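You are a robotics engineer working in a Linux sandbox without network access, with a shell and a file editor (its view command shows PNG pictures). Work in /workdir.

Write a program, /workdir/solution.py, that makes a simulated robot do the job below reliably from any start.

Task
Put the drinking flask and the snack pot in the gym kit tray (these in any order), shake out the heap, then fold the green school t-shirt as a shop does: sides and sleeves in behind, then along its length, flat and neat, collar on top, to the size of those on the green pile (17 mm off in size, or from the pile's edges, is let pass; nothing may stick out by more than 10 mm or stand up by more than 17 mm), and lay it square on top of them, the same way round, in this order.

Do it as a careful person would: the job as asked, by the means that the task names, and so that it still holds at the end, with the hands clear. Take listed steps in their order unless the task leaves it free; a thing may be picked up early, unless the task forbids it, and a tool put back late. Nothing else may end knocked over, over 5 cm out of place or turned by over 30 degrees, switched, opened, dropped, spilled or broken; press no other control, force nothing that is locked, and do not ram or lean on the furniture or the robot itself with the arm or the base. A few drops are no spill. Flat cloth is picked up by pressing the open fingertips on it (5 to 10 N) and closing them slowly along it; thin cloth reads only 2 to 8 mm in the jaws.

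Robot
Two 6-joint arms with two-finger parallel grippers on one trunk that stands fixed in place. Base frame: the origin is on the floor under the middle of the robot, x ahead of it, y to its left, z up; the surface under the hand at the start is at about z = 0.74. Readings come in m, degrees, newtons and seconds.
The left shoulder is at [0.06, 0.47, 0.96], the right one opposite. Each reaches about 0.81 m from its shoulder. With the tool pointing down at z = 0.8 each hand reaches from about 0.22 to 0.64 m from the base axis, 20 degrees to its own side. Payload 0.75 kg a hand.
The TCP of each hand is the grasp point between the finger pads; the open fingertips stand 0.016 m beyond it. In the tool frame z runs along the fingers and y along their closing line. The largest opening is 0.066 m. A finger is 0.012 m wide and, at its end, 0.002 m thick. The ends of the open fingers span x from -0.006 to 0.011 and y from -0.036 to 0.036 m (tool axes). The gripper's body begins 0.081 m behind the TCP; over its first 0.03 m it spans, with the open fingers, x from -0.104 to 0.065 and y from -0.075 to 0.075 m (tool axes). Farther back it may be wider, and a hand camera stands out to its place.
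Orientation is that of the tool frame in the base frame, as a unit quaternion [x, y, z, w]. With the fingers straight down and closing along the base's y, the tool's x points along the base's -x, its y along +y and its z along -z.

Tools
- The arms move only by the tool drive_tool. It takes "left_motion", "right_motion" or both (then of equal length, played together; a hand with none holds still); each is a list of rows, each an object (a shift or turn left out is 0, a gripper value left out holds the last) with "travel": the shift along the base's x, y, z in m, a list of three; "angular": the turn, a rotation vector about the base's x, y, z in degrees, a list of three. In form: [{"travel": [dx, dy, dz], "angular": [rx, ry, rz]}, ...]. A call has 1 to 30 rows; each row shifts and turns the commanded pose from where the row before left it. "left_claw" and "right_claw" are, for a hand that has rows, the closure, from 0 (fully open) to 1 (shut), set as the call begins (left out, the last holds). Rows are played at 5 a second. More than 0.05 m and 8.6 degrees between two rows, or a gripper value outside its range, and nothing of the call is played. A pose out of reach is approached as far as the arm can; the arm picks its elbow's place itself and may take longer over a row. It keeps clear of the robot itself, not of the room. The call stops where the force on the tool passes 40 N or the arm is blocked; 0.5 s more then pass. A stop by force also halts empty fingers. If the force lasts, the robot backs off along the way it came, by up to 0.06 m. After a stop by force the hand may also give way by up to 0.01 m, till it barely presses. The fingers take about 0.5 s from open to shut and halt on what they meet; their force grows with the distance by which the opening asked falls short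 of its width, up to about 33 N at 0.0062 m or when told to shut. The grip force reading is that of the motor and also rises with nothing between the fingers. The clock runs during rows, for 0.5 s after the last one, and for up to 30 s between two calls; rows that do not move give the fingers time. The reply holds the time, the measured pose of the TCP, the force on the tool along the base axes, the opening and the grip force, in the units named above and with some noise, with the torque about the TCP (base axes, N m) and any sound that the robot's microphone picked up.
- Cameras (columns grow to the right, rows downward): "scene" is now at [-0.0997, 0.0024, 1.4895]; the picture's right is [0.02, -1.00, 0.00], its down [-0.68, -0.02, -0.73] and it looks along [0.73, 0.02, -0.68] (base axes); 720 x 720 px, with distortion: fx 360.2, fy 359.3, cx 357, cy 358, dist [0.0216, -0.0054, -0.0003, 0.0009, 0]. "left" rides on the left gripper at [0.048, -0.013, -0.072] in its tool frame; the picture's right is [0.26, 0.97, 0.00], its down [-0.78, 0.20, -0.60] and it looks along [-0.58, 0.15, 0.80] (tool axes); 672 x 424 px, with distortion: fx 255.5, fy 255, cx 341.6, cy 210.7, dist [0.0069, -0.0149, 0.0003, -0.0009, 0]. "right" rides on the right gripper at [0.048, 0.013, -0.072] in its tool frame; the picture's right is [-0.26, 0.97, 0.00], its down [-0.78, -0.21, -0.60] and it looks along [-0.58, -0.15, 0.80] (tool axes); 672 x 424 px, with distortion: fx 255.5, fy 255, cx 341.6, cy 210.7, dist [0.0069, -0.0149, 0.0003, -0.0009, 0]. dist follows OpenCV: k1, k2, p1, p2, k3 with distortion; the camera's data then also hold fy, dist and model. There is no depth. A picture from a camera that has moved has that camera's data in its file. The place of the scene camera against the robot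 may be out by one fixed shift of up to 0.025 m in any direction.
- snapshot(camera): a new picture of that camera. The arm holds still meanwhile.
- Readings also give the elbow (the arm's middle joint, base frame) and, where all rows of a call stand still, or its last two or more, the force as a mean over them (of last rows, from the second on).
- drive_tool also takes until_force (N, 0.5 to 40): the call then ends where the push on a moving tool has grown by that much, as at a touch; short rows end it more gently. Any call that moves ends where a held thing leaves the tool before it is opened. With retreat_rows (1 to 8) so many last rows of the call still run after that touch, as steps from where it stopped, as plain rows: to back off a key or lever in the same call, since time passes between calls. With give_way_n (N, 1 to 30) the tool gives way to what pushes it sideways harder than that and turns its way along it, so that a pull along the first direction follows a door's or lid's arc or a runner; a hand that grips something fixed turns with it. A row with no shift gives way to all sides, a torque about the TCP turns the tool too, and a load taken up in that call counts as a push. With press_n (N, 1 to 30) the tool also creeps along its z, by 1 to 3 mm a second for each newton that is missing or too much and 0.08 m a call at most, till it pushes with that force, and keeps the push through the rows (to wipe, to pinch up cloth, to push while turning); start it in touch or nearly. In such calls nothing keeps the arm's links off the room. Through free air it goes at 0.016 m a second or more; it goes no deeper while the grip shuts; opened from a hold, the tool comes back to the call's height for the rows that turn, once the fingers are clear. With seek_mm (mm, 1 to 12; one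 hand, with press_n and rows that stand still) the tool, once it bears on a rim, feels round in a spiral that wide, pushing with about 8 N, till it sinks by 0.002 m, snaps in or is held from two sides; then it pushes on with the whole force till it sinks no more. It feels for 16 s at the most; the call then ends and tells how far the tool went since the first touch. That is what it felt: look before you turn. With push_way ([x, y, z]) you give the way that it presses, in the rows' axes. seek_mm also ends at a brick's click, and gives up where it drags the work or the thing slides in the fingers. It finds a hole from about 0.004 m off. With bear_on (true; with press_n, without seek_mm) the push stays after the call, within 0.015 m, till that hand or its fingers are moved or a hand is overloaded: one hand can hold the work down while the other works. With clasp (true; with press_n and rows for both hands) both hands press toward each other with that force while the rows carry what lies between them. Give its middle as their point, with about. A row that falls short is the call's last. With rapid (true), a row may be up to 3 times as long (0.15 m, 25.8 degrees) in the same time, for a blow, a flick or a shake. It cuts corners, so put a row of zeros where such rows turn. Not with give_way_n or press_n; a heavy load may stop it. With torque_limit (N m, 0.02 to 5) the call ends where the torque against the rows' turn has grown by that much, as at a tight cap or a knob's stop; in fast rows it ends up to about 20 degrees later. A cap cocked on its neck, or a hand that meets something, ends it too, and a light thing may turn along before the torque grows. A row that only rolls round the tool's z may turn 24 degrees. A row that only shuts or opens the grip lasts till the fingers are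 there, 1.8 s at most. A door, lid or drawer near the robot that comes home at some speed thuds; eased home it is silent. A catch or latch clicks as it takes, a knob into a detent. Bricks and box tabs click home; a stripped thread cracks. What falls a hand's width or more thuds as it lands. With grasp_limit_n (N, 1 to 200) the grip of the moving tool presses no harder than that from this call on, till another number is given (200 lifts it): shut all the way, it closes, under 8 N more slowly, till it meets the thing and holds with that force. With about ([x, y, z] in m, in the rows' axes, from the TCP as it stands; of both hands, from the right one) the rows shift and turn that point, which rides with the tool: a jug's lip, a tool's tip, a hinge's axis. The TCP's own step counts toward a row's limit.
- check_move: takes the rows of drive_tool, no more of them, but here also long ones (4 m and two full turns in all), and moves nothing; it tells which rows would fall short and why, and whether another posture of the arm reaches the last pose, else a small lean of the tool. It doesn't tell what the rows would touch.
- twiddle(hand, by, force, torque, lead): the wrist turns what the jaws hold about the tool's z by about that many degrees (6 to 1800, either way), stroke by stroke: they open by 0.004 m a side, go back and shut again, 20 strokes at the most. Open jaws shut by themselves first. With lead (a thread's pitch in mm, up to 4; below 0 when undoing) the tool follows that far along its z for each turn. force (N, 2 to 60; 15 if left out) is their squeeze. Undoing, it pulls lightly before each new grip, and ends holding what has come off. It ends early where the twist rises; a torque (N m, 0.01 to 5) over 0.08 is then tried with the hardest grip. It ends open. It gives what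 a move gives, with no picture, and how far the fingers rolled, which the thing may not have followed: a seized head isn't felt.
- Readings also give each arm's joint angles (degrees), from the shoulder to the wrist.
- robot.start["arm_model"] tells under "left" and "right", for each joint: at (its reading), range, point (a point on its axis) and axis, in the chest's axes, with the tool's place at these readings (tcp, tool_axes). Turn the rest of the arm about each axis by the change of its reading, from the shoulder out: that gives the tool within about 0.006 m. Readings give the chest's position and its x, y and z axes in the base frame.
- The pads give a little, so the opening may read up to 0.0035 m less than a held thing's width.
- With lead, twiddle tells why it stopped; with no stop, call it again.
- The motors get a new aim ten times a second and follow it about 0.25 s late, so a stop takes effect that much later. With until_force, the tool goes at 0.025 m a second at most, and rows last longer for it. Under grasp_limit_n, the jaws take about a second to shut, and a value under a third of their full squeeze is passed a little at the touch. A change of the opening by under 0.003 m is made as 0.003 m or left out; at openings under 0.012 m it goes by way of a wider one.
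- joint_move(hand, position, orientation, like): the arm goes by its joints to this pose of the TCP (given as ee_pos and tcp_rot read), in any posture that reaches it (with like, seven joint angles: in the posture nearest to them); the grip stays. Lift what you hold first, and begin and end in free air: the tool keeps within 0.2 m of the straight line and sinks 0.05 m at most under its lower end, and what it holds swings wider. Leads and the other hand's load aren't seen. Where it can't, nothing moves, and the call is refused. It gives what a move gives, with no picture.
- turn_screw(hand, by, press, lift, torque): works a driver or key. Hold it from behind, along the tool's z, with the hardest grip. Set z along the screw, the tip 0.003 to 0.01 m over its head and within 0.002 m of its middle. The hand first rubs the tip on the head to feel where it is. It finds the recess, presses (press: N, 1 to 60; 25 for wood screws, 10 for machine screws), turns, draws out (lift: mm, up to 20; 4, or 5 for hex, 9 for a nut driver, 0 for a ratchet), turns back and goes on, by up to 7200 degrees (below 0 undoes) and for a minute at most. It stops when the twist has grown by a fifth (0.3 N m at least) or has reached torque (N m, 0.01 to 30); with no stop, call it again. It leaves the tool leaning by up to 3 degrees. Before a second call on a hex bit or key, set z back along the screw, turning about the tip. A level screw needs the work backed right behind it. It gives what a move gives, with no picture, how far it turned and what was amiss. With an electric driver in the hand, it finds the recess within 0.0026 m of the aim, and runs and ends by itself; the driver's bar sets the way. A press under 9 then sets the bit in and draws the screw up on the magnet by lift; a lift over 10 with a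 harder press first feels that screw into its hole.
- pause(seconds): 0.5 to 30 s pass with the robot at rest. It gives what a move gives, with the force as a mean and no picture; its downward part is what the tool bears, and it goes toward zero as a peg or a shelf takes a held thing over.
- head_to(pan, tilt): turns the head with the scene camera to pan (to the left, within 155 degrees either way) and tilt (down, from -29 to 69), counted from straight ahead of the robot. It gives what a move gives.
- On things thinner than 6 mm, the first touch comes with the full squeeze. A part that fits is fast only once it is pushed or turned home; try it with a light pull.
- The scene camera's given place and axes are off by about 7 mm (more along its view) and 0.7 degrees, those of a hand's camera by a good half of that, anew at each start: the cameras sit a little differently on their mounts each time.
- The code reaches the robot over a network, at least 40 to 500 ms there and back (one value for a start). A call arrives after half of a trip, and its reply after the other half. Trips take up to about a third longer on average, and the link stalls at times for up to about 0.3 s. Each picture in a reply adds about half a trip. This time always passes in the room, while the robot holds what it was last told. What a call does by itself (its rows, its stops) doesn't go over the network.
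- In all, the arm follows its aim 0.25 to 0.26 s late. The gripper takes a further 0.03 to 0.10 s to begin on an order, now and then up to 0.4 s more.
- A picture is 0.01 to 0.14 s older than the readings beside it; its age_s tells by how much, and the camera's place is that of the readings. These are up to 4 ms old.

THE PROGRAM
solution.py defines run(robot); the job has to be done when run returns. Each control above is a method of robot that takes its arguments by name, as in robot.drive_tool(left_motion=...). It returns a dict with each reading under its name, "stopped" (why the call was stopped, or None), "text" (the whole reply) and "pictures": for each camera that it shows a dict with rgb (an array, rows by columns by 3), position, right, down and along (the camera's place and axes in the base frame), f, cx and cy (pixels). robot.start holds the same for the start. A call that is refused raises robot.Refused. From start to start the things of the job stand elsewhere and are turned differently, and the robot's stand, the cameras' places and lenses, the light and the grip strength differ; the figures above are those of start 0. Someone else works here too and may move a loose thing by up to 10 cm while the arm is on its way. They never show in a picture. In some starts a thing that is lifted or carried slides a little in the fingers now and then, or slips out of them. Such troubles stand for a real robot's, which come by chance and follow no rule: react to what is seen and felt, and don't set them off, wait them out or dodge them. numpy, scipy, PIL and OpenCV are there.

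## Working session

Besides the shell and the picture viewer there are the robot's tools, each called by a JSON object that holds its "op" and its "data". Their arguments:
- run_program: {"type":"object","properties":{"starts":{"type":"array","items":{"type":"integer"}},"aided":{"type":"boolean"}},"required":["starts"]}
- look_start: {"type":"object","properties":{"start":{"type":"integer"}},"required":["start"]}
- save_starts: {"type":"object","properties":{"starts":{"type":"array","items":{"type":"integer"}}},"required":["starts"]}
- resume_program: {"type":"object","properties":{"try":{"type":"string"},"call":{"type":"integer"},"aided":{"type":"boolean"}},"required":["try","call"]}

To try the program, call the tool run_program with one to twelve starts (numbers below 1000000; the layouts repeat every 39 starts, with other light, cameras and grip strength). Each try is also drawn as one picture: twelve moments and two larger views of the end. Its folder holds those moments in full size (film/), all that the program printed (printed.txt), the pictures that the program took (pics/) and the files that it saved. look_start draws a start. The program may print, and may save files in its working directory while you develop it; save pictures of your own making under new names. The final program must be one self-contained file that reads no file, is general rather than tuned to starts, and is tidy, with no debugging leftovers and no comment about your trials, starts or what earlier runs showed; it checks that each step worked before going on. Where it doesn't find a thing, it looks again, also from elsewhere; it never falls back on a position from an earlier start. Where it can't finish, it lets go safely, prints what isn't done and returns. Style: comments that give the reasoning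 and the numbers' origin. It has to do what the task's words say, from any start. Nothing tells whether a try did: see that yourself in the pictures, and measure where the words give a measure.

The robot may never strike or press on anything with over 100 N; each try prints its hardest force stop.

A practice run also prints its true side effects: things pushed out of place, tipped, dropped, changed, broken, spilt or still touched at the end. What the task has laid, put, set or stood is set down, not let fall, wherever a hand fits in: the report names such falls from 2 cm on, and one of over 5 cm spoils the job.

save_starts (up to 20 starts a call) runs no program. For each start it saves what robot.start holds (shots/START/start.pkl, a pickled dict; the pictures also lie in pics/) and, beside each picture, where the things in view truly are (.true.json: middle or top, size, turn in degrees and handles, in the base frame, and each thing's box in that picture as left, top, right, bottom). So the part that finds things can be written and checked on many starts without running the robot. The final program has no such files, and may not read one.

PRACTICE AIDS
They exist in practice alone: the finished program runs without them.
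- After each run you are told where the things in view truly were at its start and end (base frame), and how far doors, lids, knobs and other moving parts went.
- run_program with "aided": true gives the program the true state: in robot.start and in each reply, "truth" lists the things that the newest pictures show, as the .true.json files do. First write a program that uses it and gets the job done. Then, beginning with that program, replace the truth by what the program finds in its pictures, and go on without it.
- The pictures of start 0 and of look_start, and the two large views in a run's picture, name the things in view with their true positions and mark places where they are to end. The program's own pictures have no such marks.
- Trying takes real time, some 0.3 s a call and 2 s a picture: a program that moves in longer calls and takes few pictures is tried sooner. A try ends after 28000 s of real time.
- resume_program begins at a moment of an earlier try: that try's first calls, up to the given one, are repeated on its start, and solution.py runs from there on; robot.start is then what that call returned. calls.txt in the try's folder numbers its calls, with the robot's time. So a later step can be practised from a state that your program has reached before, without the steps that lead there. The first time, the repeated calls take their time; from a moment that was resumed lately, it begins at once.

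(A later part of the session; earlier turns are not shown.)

```bash
cd /workdir; ls dev runs; wc -l dev/*.py; cat dev/motion.py dev/camera.py
```

```text
dev:
bench.py
build.sh
cam.py
camera.py
cloth.py
debug.py
e10.py
e11.py
e12.py
e13.py
e2.py
e3.py
e4.py
e5.py
e6.py
e7.py
e8.py
e9.py
fake.py
handle.py
lg.sh
lib0.py
mont.py
motion.py
off.py
sheet.py
stow.py
t_cal.py
t_col.py
t_th.py
things.py

runs:
003_start0
004_start0
004_start1
004_start3
005_start0
005_start1
005_start10
005_start11
005_start16
005_start3
005_start4
005_start5
005_start6
005_start7
005_start8
005_start9
006_start0
006_start11
006_start2
006_start4
006_start5
006_start8
007_start12
007_start13
007_start14
007_start15
007_start17
007_start18
007_start19
007_start20
007_start21
007_start22
007_start33
007_start35
008_start39
008_start40
008_start42
008_start43
008_start51
008_start53
008_start58
008_start74
009_start40
010_start39
011_start0
012_start39
012_start40
012_start42
012_start43
012_start58
012_start74
013_start40
014_start40
015_start40
015_start43
016_start43
017_start43
018_start43
019_start43
    85 dev/bench.py
    23 dev/cam.py
    97 dev/camera.py
   134 dev/cloth.py
    61 dev/debug.py
   150 dev/e10.py
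   151 dev/e11.py
   100 dev/e12.py
   136 dev/e13.py
    24 dev/e2.py
    30 dev/e3.py
    15 dev/e4.py
     5 dev/e5.py
    54 dev/e6.py
    24 dev/e7.py
    85 dev/e8.py
    14 dev/e9.py
    24 dev/fake.py
   102 dev/handle.py
   141 dev/lib0.py
     9 dev/mont.py
   198 dev/motion.py
    27 dev/off.py
    11 dev/sheet.py
   121 dev/stow.py
    25 dev/t_cal.py
    29 dev/t_col.py
    22 dev/t_th.py
   106 dev/things.py
  2003 total
import math

import cv2
import numpy as np
from scipy import ndimage, optimize
from scipy.spatial.transform import Rotation

# ----------------------------------------------------------------------------------------------
# The arms
# ----------------------------------------------------------------------------------------------
HANDS = ("left", "right")
SIDE = {"left": 1.0, "right": -1.0}
SHOULDER = {hand: np.array([0.06, 0.47 * SIDE[hand], 0.96]) for hand in HANDS}
UPPER_ARM, FOREARM, WRIST_TO_TCP = 0.3059, 0.300, 0.200     # link lengths from arm_model
TCP_TO_TIP = 0.016
TABLE = 0.74
UP = np.array([0.0, 0.0, 1.0])
FINGERS_DOWN = Rotation.from_quat([0, 1, 0, 0])


class Trouble(Exception):
    """A step went wrong in a way that its caller has to deal with."""


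def unit(v):
    return np.asarray(v, float) / max(np.linalg.norm(v), 1e-9)


def way(degrees):
    return np.array([math.cos(math.radians(degrees)), math.sin(math.radians(degrees))])


def bearing(v):
    return math.degrees(math.atan2(v[1], v[0]))


def wrap(degrees, period=360.0):
    return (degrees + period / 2) % period - period / 2


def at(xy, height):
    """The point so high above the table."""
    return np.array([xy[0], xy[1], TABLE + height])


def leaning(lean, towards):
    """The turn that swings hanging fingers by `lean` degrees towards that bearing."""
    return Rotation.from_rotvec([*(way(towards - 90) * lean), 0], degrees=True)


def tool(yaw=0.0, lean=0.0, towards=None):
    """Fingers down, closing across the bearing `yaw`, then leant (by default towards `yaw`)."""
    return (leaning(lean, yaw if towards is None else towards)
            * Rotation.from_euler("z", yaw, degrees=True) * FINGERS_DOWN)


def yaw_of(turn):
    return bearing(turn.apply((0, 1, 0))) - 90


def outwards(hand, point):
    return bearing(np.asarray(point)[:2] - SHOULDER[hand][:2])


def reachable(hand, tip, turn):
    """Inverse kinematics, keeping off the joints' ends and the two singular postures."""
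    axes = turn.as_matrix()
    wrist = tip - axes[:, 2] * (WRIST_TO_TCP + TCP_TO_TIP) - SHOULDER[hand]
    span = np.linalg.norm(wrist)
    # Close to full stretch (0.606 m) the joints' friction reads as tens of newtons at the tool.
    if not 0.2 < span < 0.588:
        return False
    rise = math.atan2(math.hypot(wrist[0], wrist[1]), wrist[2])
    upper = rise - math.acos((UPPER_ARM ** 2 + span ** 2 - FOREARM ** 2) / (2 * UPPER_ARM * span))
    fore = rise + math.acos((FOREARM ** 2 + span ** 2 - UPPER_ARM ** 2) / (2 * FOREARM * span))
    forearm = Rotation.from_euler("ZY", [math.atan2(wrist[1], wrist[0]), fore])
    local = forearm.inv() * turn
    if local.apply(UP)[2] > math.cos(math.radians(14)):
        return False
    roll, pitch, spin = local.as_euler("ZYZ", degrees=True)
    # The upper arm stands 11.3 degrees ahead of the shoulder's reading, which ends at 70.
    return math.degrees(upper) - 11.3 < 68 and pitch < 122 and abs(roll) < 130 and abs(spin) < 168


def within_reach(hand, tip, turn):
    """`turn`, leant from or to the shoulder by as little as lets the arm get there; else None."""
    towards = outwards(hand, tip)
    for lean in sorted(range(-40, 111, 5), key=abs):
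        if reachable(hand, tip, leaning(lean, towards) * turn):
            short = lean - 5 * np.sign(lean)
            while abs(lean - short) > 0.3:
                middle = (short + lean) / 2
                if reachable(hand, tip, leaning(middle, towards) * turn):
                    lean = middle
                else:
                    short = middle
            return leaning(lean, towards) * turn
    return None


def blend(first, second, share):
    return Rotation.from_rotvec((second * first.inv()).as_rotvec() * share) * first


class Arms:
    """Moves the fingertips through way points. A way point is (tip, turn); None keeps either."""

    def __init__(self, robot):
        self.robot = robot
        self.reply = robot.start if "left_ee_pos" in robot.start else robot.pause(seconds=0.5)
        self.aim, self.wish = {}, {}
        self.offset = {hand: np.zeros(3) for hand in HANDS}     # from the readings to the truth
        for hand in HANDS:
            self.take_over(hand)

    def take_over(self, hand):
        """After a stop the robot's commanded pose is the measured one."""
        self.aim[hand] = (self.tip(hand), self.turn(hand))
        self.wish[hand] = self.turn(hand)

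    def turn(self, hand):
        return Rotation.from_quat(self.reply[hand + "_tcp_rot"])

    def tip(self, hand):
        return self.reply[hand + "_ee_pos"] + self.offset[hand] + self.turn(hand).apply(UP) * TCP_TO_TIP

    def opening(self, hand):
        return self.reply[hand + "_width"]

    def plan(self, paths, speed, rows, rapid):
        """The poses of all rows, five a second; the hands pass their way points together."""
        factor = 3 if rapid else 1
        longest, widest = min(speed * 0.2, 0.046 * factor), 8.4 * factor
        poses = {hand: [self.aim[hand]] for hand in paths}
        wish = {hand: self.wish[hand] for hand in paths}
        for leg in range(max(map(len, paths.values()))):
            ends = {}
            for hand, path in paths.items():
                tip, turn = path[leg] if leg < len(path) else (None, None)
                ends[hand] = (poses[hand][-1][0] if tip is None else np.asarray(tip, float),
                              wish[hand] if turn is None else turn)
            count = max(rows[leg] if leg < len(rows) else 1, *(
                math.ceil(np.linalg.norm(ends[hand][0] - poses[hand][-1][0]) / longest - 1e-6)
                for hand in paths))
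            while True:
                steps = {hand: self.leg(hand, poses[hand][-1][0], wish[hand], *ends[hand], count)
                         for hand in paths}
                sharpest = max(math.degrees((b[1] * a[1].inv()).magnitude()) for hand in paths
                               for a, b in zip([poses[hand][-1]] + steps[hand], steps[hand]))
                if sharpest <= widest:
                    break
                count = math.ceil(count * min(sharpest / widest, 30) + 0.01)
                if count > 120:
                    raise Trouble("no smooth way for the wrist")
            for hand in paths:
                poses[hand] += steps[hand]
                wish[hand] = ends[hand][1]
        return poses, wish

    def leg(self, hand, tip, turn, end_tip, end_turn, count):
        steps = []
        for share in np.arange(1, count + 1) / count:
            point = tip + (end_tip - tip) * share
            pose = within_reach(hand, point, blend(turn, end_turn, share))
            if pose is None:
                raise Trouble(f"the {hand} hand cannot reach {np.round(point, 3)}")
            steps.append((point, pose))
        return steps

    def move(self, paths, speed=0.23, rows=(), claw=None, **options):
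        """Plays the paths ({hand: way points}); `rows` are the least rows for each leg.
        Returns why the robot stopped short, or None."""
        poses, wish = self.plan(paths, speed, rows, options.get("rapid", False))
        motions = {}
        for hand in paths:
            tcp = [tip - turn.apply(UP) * TCP_TO_TIP for tip, turn in poses[hand]]
            turns = [turn for _, turn in poses[hand]]
            motions[hand] = [
                {"travel": (tcp[i + 1] - tcp[i]).tolist(),
                 "angular": (turns[i + 1] * turns[i].inv()).as_rotvec(degrees=True).tolist()}
                for i in range(len(tcp) - 1)]
            closure = claw.get(hand) if isinstance(claw, dict) else claw
            if closure is not None:
                options[hand + "_claw"] = closure
        for first in range(0, len(motions[hand]), 30):
            self.reply = self.robot.drive_tool(
                **{hand + "_motion": motions[hand][first:first + 30] for hand in paths}, **options)
            stop = self.reply["stopped"] or ("out of reach" if "out of reach" in self.reply["text"] else None)
            if stop:
                for hand in paths:
                    self.take_over(hand)
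                return stop
        for hand in paths:
            self.aim[hand], self.wish[hand] = poses[hand][-1], wish[hand]
        return None

    def picture(self, camera):
        return self.robot.snapshot(camera=camera)["pictures"][camera]


# ----------------------------------------------------------------------------------------------
# The cameras
# ----------------------------------------------------------------------------------------------
class View:
    """A picture with its camera. `fix` corrects the camera's place (m) and its aim (rad)."""

    def __init__(self, picture, fix=(0.0,) * 6):
        self.picture = picture
        self.rgb = picture["rgb"]
        self.place = np.array(picture["position"], float) + fix[:3]
        given = Rotation.from_matrix(np.array([picture[key] for key in ("right", "down", "along")]).T)
        self.axes = (Rotation.from_rotvec(fix[3:]) * given).as_matrix()
        self.focal = np.array([picture["f"], picture.get("fy", picture["f"])])
        self.centre = np.array([picture["cx"], picture["cy"]])
        self.dist = np.array(picture.get("dist", np.zeros(5)), float)

    def pixel(self, points):
        local = (np.asarray(points, float) - self.place) @ self.axes
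        depth = np.maximum(local[..., 2], 1e-3)
        x, y = local[..., 0] / depth, local[..., 1] / depth
        k1, k2, p1, p2, k3 = self.dist
        square = np.minimum(x * x + y * y, 3.0)     # the lens model holds inside the picture only
        radial = 1 + square * (k1 + square * (k2 + square * k3))
        return np.stack([x * radial + 2 * p1 * x * y + p2 * (square + 2 * x * x),
                         y * radial + 2 * p2 * x * y + p1 * (square + 2 * y * y)], -1) * self.focal + self.centre

    def ray(self, pixels):
        flat = ((np.asarray(pixels, float) - self.centre) / self.focal).reshape(-1, 1, 2)
        flat = cv2.undistortPoints(flat, np.eye(3), self.dist).reshape(-1, 2)
        return (np.c_[flat, np.ones(len(flat))] @ self.axes.T).reshape(*np.shape(pixels)[:-1], 3)

    def on_plane(self, pixels, height):
        """x and y of what these pixels show, if it is so high above the table."""
        rays = self.ray(pixels)
        return self.place[:2] + rays[..., :2] * (TABLE + height - self.place[2]) / rays[..., 2:]

    def sample(self, image, points):
        pixels = self.pixel(points).astype(np.float32)
        return cv2.remap(image, pixels[..., 0], pixels[..., 1], cv2.INTER_LINEAR)


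def finger_fit(view, tip, turn, opening, side, shifts):
    """How well one open finger, a dark wedge against the table, fits at each shift in the picture."""
    def darkness(along, beyond):
        along, beyond = np.broadcast_arrays(np.atleast_1d(along), beyond)
        points = tip + turn.apply(np.c_[np.full(along.size, FINGER_EDGE), side * (opening / 2 + beyond), along])
        spots = view.pixel(points)[None] + shifts[:, None]
        return ndimage.map_coordinates(dark, [spots[..., 1], spots[..., 0]], order=1).mean(1)

    grey = cv2.cvtColor(view.rgb, cv2.COLOR_RGB2GRAY).astype(np.float32)
    column, row = np.round(view.pixel(tip)).astype(int)
    bright = np.percentile(grey[max(row - 30, 0):row + 30, max(column - 40, 0):column + 40], 70)
    dark = np.clip((0.85 - grey / bright) / 0.65, 0, 1)
    back = np.linspace(0.002, 0.022, 6)
    beside = darkness(-back[:4], -0.006) + darkness(-back[:3], 0.010 + 0.6 * back[:3])
    return darkness(-back, 0.001 + 0.2 * back) - beside / 3 - darkness(0.005, np.array([-0.002, 0.001, 0.004])) / 2


FINGER_EDGE = 0.006     # tool x of the finger's edge that faces the head: half its width


def square(reach, step):
    steps = np.arange(-reach, reach + step / 2, step)
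    return np.stack(np.meshgrid(steps, steps), -1).reshape(-1, 2)


def see_fingertips(shots):
    """For each shot (hand, view, tip, turn, opening) that shows both fingers: the hand, the point
    between their ends and its pixel. All are off by about the same shift, that of the camera."""
    shifts = square(30, 1.0)                        # 25 mm, 7 mm and 0.7 degrees, with room to spare
    fits = [ndimage.maximum_filter(finger_fit(*shot[1:], side, shifts).reshape(61, 61), 5)
            for shot in shots for side in (1, -1)]
    shifts = shifts[np.argmax(ndimage.gaussian_filter(sum(fits), 1))] + square(5, 0.25)
    found = []
    for hand, view, tip, turn, opening in shots:
        fits = np.array([finger_fit(view, tip, turn, opening, side, shifts) for side in (1, -1)])
        if fits.max(1).min() > 0.35:
            point = tip + turn.apply((FINGER_EDGE, 0, 0))
            found.append((hand, point, view.pixel(point) + shifts[fits.argmax(1)].mean(0)))
    return found


def fit_camera(picture, sightings):
    """The correction of the head camera, and of each arm's readings, that puts the fingertips where
    they were seen. Also gives by how many pixels each sighting is missed."""
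    hands, points, pixels = (np.array(part) for part in zip(*sightings))
    likely = np.array([0.016] * 3 + [math.radians(0.7)] * 3 + [0.004] * 4)

    def misses(fix):
        offsets = np.where((hands == "left")[:, None], [*fix[6:8], 0], [*fix[8:], 0])
        return View(picture, fix[:6]).pixel(points + offsets) - pixels

    fix = optimize.least_squares(lambda fix: np.r_[misses(fix).ravel(), fix / likely * 0.7], np.zeros(10),
                                 x_scale=likely, loss="soft_l1", f_scale=1.5).x
    return fix[:6], {"left": np.r_[fix[6:8], 0], "right": np.r_[fix[8:], 0]}, np.linalg.norm(misses(fix), axis=1)
```

```bash
cd /workdir; cat dev/things.py dev/bench.py dev/stow.py
```

```text
# ----------------------------------------------------------------------------------------------
# Finding the solid things
# ----------------------------------------------------------------------------------------------
TABLE_X, TABLE_Y = (0.215, 0.90), (-0.45, 0.52)      # the part of the table top that the head sees
BOARD = 0.006                                           # the board that all but the heap stand on
POT_LONG, POT_WIDE, POT_TALL = 0.064, 0.050, 0.033
FLASK_WIDE, FLASK_TALL, FLASK_BLUE = 0.043, 0.103, 0.068   # blue up to its white cap
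TRAY_LONG, TRAY_WIDE, TRAY_TALL, TRAY_FLOOR = 0.150, 0.130, 0.030, 0.004
PILE_LONG, PILE_WIDE, PILE_TALL = 0.214, 0.176, 0.042


def ramp(values, low, high):
    return np.clip((values - low) / (high - low), 0, 1)


def colours(view, balance):
    """Hue (degrees), saturation and brightness, after the table's grey has been made neutral."""
    rgb = cv2.GaussianBlur(view.rgb.astype(np.float32), (0, 0), 0.6) * np.float32(balance.mean() / balance)
    return np.moveaxis(cv2.cvtColor(rgb + 3, cv2.COLOR_RGB2HSV), -1, 0)


def table_grey(view):
    """The median colour of the pale, bare table."""
    x, y = np.meshgrid(np.linspace(0.25, 0.85, 40), np.linspace(-0.12, 0.48, 40))
    rgb = view.sample(view.rgb, np.stack([x, y, np.full_like(x, TABLE)], -1)).reshape(-1, 3).astype(float)
    bare = rgb.min(1) > np.maximum(0.7 * rgb.max(1), 50)
    return np.median(rgb[bare] if bare.any() else rgb, axis=0)


def likeness(view, balance, hues, least_saturation, least_chroma):
    """From 0 to 1, how well each pixel fits this colour."""
    hue, saturation, brightness = colours(view, balance)
    hue = hue - 10 * ramp(brightness, 220, 255)     # overexposed, the warm colours turn yellower
    off = np.abs(wrap(hue - sum(hues) / 2)) - (hues[1] - hues[0]) / 2
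    return (ramp(-off, -4, 4) * ramp(saturation, least_saturation - 0.08, least_saturation + 0.08)
            * ramp(saturation * brightness, least_chroma * 0.8, least_chroma * 1.2)).astype(np.float32)


# Hues, least saturation and least chroma, each about halfway between the thing and the board.
BLUE, ORANGE, YELLOW = ((198, 250), 0.42, 15), ((-5, 25), 0.25, 66), ((28, 70), 0.25, 70)
GREEN = ((105, 180), 0.25, 3)


def box(long, wide, low, high, radius=0.0):
    return np.array([[*(np.sign(way(angle)) * (long / 2 - radius, wide / 2 - radius) + way(angle) * radius), z]
                     for angle in range(15, 360, 30) for z in (low, high)])


def placed(shape, pose):
    """The points of a shape at the pose (x, y, yaw in degrees), standing on the board."""
    return Rotation.from_euler("z", pose[2], degrees=True).apply(shape) + at(pose, BOARD)


ROUND = np.array([way(angle) * FLASK_WIDE / 2 for angle in range(0, 360, 20)])
SHAPES = {
    "pot": (ORANGE, box(POT_LONG, POT_WIDE, POT_TALL - 0.006, POT_TALL)),
    "flask": (BLUE, np.array([[*rim, z] for rim in ROUND for z in (0, FLASK_BLUE)])),
    "lying flask": (BLUE, np.array([[x, rim[0], rim[1] + FLASK_WIDE / 2] for rim in ROUND
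                                    for x in (-FLASK_BLUE / 2, FLASK_BLUE / 2)])),
    "tray": (YELLOW, box(TRAY_LONG, TRAY_WIDE, 0, TRAY_TALL, 0.015)),
    "pile": (GREEN, np.array([[x, y * side, z] for side in (1, -1) for z in (0.012, PILE_TALL - 0.002)
                              for x, y in ((0.102, 0.05), (0.085, 0.088), (-0.092, 0.084), (-0.105, 0.04))])),
}


def outline_fit(view, like, shape, pose, margin):
    """The colour's step across the shape's outline, `margin` pixels to either side, from 0 to 1."""
    hull = cv2.convexHull(view.pixel(placed(shape, pose)).astype(np.float32))[:, 0].astype(float)
    edges = np.roll(hull, -1, 0) - hull
    lengths = np.linalg.norm(edges, axis=1) + 1e-9
    normals = np.c_[edges[:, 1], -edges[:, 0]] / lengths[:, None]
    spots = hull[:, None] + edges[:, None] * ((np.arange(16) + 0.5) / 16)[:, None]
    offsets = np.array([-1, -0.5, 0.5, 1])
    points = spots + normals[:, None] * offsets[:, None, None, None] * margin
    seen = ndimage.map_coordinates(like, [points[..., 1], points[..., 0]], order=1).mean(2)
    return -np.sign(offsets) @ seen @ lengths / lengths.sum() / 2


def locate(view, balance, name, near, within):
    """The best pose (x, y, yaw) of the named thing around `near`, and how well it fits."""
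    colour, shape = SHAPES[name]
    like = likeness(view, balance, *colour)
    cell = 0.004
    x, y = np.meshgrid(np.arange(*TABLE_X, cell), np.arange(*TABLE_Y, cell), indexing="ij")
    plan = view.sample(like, np.stack([x, y, np.full_like(x, TABLE + BOARD + shape[:, 2].mean())], -1))
    # Patches of the thing's size that are full of its colour, with little of it around.
    size = max(int(np.ptp(shape[:, 1]) / cell), 3)
    fill = ndimage.uniform_filter(plan, size) - 0.5 * ndimage.uniform_filter(plan, 2 * size)
    fill[np.hypot(x - near[0], y - near[1]) > within] = -1
    peaks = np.argwhere(fill == ndimage.maximum_filter(fill, size // 2))
    spots = [(x[i, j], y[i, j]) for i, j in sorted(peaks, key=lambda peak: -fill[tuple(peak)])[:3]]
    per_metre = view.focal[0] / np.linalg.norm(at(spots[0], 0) - view.place)
    yaws = (0,) if name == "flask" else range(-75, 91, 15)
    poses = [np.array([spot[0] + ahead, spot[1], yaw])
             for spot in spots for yaw in yaws for ahead in (-0.012, 0, 0.012)]
    for margin in (0.012, 0.004):
        def misfit(pose):
            return -outline_fit(view, like, shape, pose, margin * per_metre)
        fits = [optimize.minimize(misfit, pose, method="Nelder-Mead", options={
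            "initial_simplex": np.vstack([pose, pose + np.diag([margin / 2, margin / 2, 4])]),
            "xatol": 0.05, "fatol": 3e-4, "maxfev": 120}) for pose in sorted(poses, key=misfit)[:4]]
        poses = [fit.x for fit in fits]
    best = min(fits, key=lambda fit: fit.fun)
    return np.array([*best.x[:2], wrap(best.x[2], 180)]), -best.fun


# ----------------------------------------------------------------------------------------------
# The robot at its table
# ----------------------------------------------------------------------------------------------
PARK = {"left": at((0.33, 0.40), 0.22), "right": at((0.33, -0.42), 0.22)}   # hides nothing from the head
BOARD_SIDE = ((0.52, -0.28), 0.28)      # where the right hand can work: middle and radius
FOUND = 0.35                            # least outline fit; things in full view reach 0.5 to 0.9


class Bench(Arms):
    """The arms together with the head camera, which is calibrated on their own fingertips."""

    def __init__(self, robot):
        super().__init__(robot)
        self.fix, self.balance, self.hand_balance = np.zeros(6), np.ones(3), np.ones(3)

    def look(self):
        return View(self.picture("scene"), self.fix)

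    def lag(self, hand):
        """How far the soft arm rests from its command."""
        return self.tip(hand) - self.aim[hand][0]

    def go(self, paths, **options):
        """A move that has to arrive."""
        stop = self.move(paths, **options)
        if stop:
            raise Trouble(f"a move was stopped: {stop}")

    def park(self, hands=HANDS):
        """Straight up off whatever is below, then aside."""
        self.go({hand: [(at(self.aim[hand][0], max(self.aim[hand][0][2] - TABLE, 0.14)), None),
                        (PARK[hand], tool())] for hand in hands}, claw=0)

    def calibrate(self):
        """The head camera's data are out by up to 5 cm on the table. The fingertips, held just over
        its bare parts, near and far, tie the picture to the arms."""
        self.reply = self.robot.head_to(pan=0, tilt=45)
        stations = [{"left": (0.29, 0.37), "right": (0.28, -0.10)}, {"left": (0.56, 0.38), "right": (0.47, -0.12)}]
        facing = tool(0, -15)       # leant towards the head, the fingers are seen at full length
        shots = []
        for aside in (0, 0.02, -0.02):
            for station in stations:
                self.go({hand: [(at(self.aim[hand][0], max(self.aim[hand][0][2] - TABLE, 0.15)), None),
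                                (at(np.add(xy, (-abs(aside), aside)), 0.15), facing),
                                (at(np.add(xy, (-abs(aside), aside)), 0.02), None)]
                         for hand, xy in station.items()}, claw=0)
                picture = self.picture("scene")
                shots += [(hand, View(picture), self.tip(hand), self.turn(hand), self.opening(hand)) for hand in HANDS]
            sightings = see_fingertips(shots)
            if len(sightings) >= 4:
                fix, offset, misses = fit_camera(picture, sightings)
                if np.sum(misses < 2) >= 4:
                    self.fix, self.offset, self.balance = fix, offset, table_grey(View(picture, fix))
                    self.hand_balance = table_grey(View(self.picture("right")))
                    for hand in HANDS:
                        self.aim[hand] = (self.aim[hand][0] + offset[hand], self.aim[hand][1])
                    return
        raise Trouble("the head camera does not find the fingertips")

    def find(self, name, view=None, near=BOARD_SIDE, least=FOUND):
        """The pose of a solid thing. If it isn't seen, the arms make way and it is looked for again."""
        for attempt in range(3):
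            pose, fit = locate(view or self.look(), self.balance, name, *near)
            if fit > least:
                return pose
            self.go({hand: [(self.aim[hand][0] + UP * 0.06, None), (PARK[hand] + UP * 0.08 * attempt, None)]
                     for hand in HANDS})
            view, near = None, BOARD_SIDE
        raise Trouble(f"the {name} is not to be seen")

    def see_from_hand(self, hand, colour, around):
        """Where the open or holding hand's own camera sees the middle of this colour, near the point
        `around` and on its level; None if it doesn't. The gap between the fingers, found in the same
        picture, takes out the error of the camera's mount."""
        view, turn = View(self.picture(hand), np.r_[self.offset[hand], 0, 0, 0]), self.turn(hand)
        if self.opening(hand) > 0.06:
            across = np.linspace(-0.044, 0.044, 177)
            line = self.tip(hand) + turn.apply(np.c_[0 * across - FINGER_EDGE, across, 0 * across - 0.012])
            rise = ndimage.gaussian_filter1d(np.log(view.sample(view.rgb, line[None])[0].max(1) + 20.0), 2, order=1)
            view.place -= turn.apply((0, (across[np.argmax(rise[:45])] + across[132 + np.argmin(rise[132:])]) / 2, 0))
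        ground = np.asarray(around) + np.c_[square(0.06, 0.002), np.zeros(61 * 61)]
        weights = view.sample(likeness(view, self.hand_balance, *colour), ground[None])[0]
        return weights @ ground / weights.sum() if weights.sum() > 60 else None


# ----------------------------------------------------------------------------------------------
# The flask and the pot go in the tray
# ----------------------------------------------------------------------------------------------
# For each thing: its width in the jaws, the height of the grip, the height of its colour's top, and
# its place in the tray (ahead, left). So staggered, the two leave room for the open fingers and
# neither hides the other from the head. The flask is held above its middle, where it hangs upright
# even if it turns between the pads.
STOWED = {"pot": (POT_WIDE, 0.024, POT_TALL, (-0.024, -0.008)),
          "flask": (FLASK_WIDE, 0.071, FLASK_BLUE, (0.036, 0.024))}
STOW_LEAN = 22          # lifts the far side of the gripper's body over the flask
OVER_ALL = 0.15         # fingertips this high clear the flask and hide nothing below from the head
CARRY = 0.045           # clears the tray's wall, and is less than a harmful fall
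RISING_LAG = 0.017      # a rising arm comes to rest about this much below its command
GLIMPSED = 0.15         # least outline fit of a thing that is tipped or half hidden


def turned(offset, yaw):
    return offset[0] * way(yaw) + offset[1] * way(yaw + 90)


def in_tray(pose, tray):
    ahead, left = turned(pose[:2] - tray[:2], -tray[2])
    return abs(ahead) < TRAY_LONG / 2 and abs(left) < TRAY_WIDE / 2


def stow(bench, hand="right"):
    """Ends only when both are seen in the tray, with the hand away."""
    for attempt in range(8):
        bench.park()
        view = bench.look()
        tray = bench.find("tray", view)
        poses = {name: bench.find(name, view, least=GLIMPSED) for name in STOWED}
        left_out = [name for name in STOWED if not in_tray(poses[name], tray)]
        if not left_out:
            return
        for name in left_out:
            taken = take(bench, hand, name, poses[name])
            if taken:
                set_down(bench, hand, name, *taken)
            back = bench.tip(hand) - bench.turn(hand).apply(UP) * 0.08
            bench.go({hand: [(back, None), (at(back, OVER_ALL + RISING_LAG), None)]}, claw=None if taken else 0)
            if not taken:
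                break
    raise Trouble("the flask and the pot are not both in the tray")


def take(bench, hand, name, pose):
    """Grips the thing and returns its pose and the tray's, or None. Both are looked for once more
    from above the thing, as someone may have moved them."""
    width, grip_height, top, _ = STOWED[name]
    for attempt in range(4):
        yaw = outwards(hand, pose) if name == "flask" else pose[2]
        turn = within_reach(hand, at(pose, 0.06), tool(yaw, STOW_LEAN))
        if turn is None:
            raise Trouble(f"the {name} is out of reach")
        along, across = turn.apply(UP), turn.apply((0, 1, 0))
        tip = at(pose, BOARD + grip_height) + along * TCP_TO_TIP
        above = tip + along * (TABLE + OVER_ALL - tip[2]) / along[2]
        bench.go({hand: [(above, turn)]}, claw=0)
        view = bench.look()
        before, pose, tray = pose, bench.find(name, view, least=GLIMPSED), bench.find("tray", view)
        if (np.linalg.norm(pose[:2] - before[:2]) < 0.012 and np.allclose(bench.aim[hand][0], above)
                and (name == "flask" or abs(wrap(pose[2] - yaw, 180)) < 10)):
            break
    else:
        return None
    tip[:2] += pose[:2] - before[:2]
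    # The fingers pass the thing by 8 mm a side, so the hand's camera lines them up from just above it.
    close = tip + along * (TABLE + BOARD + top + 0.018 - tip[2]) / along[2]
    if bench.move({hand: [(close - bench.lag(hand) * (1, 1, 0), None)]}, speed=0.15):
        return None
    seen = bench.see_from_hand(hand, SHAPES[name][0], at(pose, BOARD + top - (0.02 if name == "flask" else 0)))
    if seen is None:
        return None
    log('   hand sees',np.round((seen-at(pose,0))[:2]*1000,1),'lateral',round((seen - tip) @ across*1000,1))
    tip += across * ((seen - tip) @ across)
    aside = across * ((tip - bench.tip(hand)) @ across)
    stop = bench.move({hand: [(bench.aim[hand][0] + aside, None), (tip - bench.lag(hand) * (1, 1, 0), None)]}, speed=0.08)
    off = bench.tip(hand) - tip
    if stop or off[2] > 0.012 or abs(off @ across) > 0.008:       # a finger has landed on it
        return None
    bench.go({hand: [(None, None)]}, claw=1)
    return (pose, tray) if abs(bench.opening(hand) - width) < 0.007 else None


def set_down(bench, hand, name, pose, tray):
    """Carries the held thing low over the wall and stands it in its place."""
    width, _, top, place = STOWED[name]
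    gripped, turn = bench.tip(hand), bench.aim[hand][1]
    if bench.move({hand: [(gripped + UP * (CARRY + RISING_LAG), None)]}, speed=0.12):
        return
    high = gripped[2] + CARRY - bench.lag(hand)[2]
    for attempt in range(3):
        if name == "pot":
            turn = Rotation.from_euler("z", tray[2] - yaw_of(turn), degrees=True) * turn
        spot = tray[:2] + turned(place, tray[2]) + gripped[:2] - pose[:2]
        if bench.move({hand: [(np.r_[bench.aim[hand][0][:2], high], None), (np.r_[spot, high], turn)]}, speed=0.12):
            return
        # The hand hides much of the tray now, so only a clear sight of it elsewhere counts.
        seen, fit = locate(bench.look(), bench.balance, "tray", tray, 0.13)
        if fit < FOUND or np.linalg.norm(seen[:2] - tray[:2]) < 0.012:
            break
        tray = seen
    if name == "pot":                   # slid along the fingers, it would come down on the wall
        expected = at(pose, BOARD + top) + bench.tip(hand) - gripped
        seen = bench.see_from_hand(hand, ORANGE, expected)
        log('   held', seen is not None and np.round((seen-expected)*1000,1))
        if seen is not None and np.linalg.norm(seen - expected) > 0.015:
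            spot -= (seen - expected)[:2]
    floor = np.r_[spot, gripped[2] + TRAY_FLOOR - 0.003] - bench.lag(hand) * (1, 1, 0)
    for attempt in range(3):
        # The arm lags as it sinks, so it is sent on by what is missing, till the floor stops it.
        if bench.move({hand: [(np.r_[floor[:2], bench.aim[hand][0][2]], None), (floor, None)]}, speed=0.08):
            return
        missing = bench.tip(hand)[2] - gripped[2] - TRAY_FLOOR
        if missing < 0.005:
            break
        floor = floor - UP * min(missing, 0.006)
    bench.go({hand: [(None, None)]}, claw=1 - (width + 0.013) / 0.066)
```

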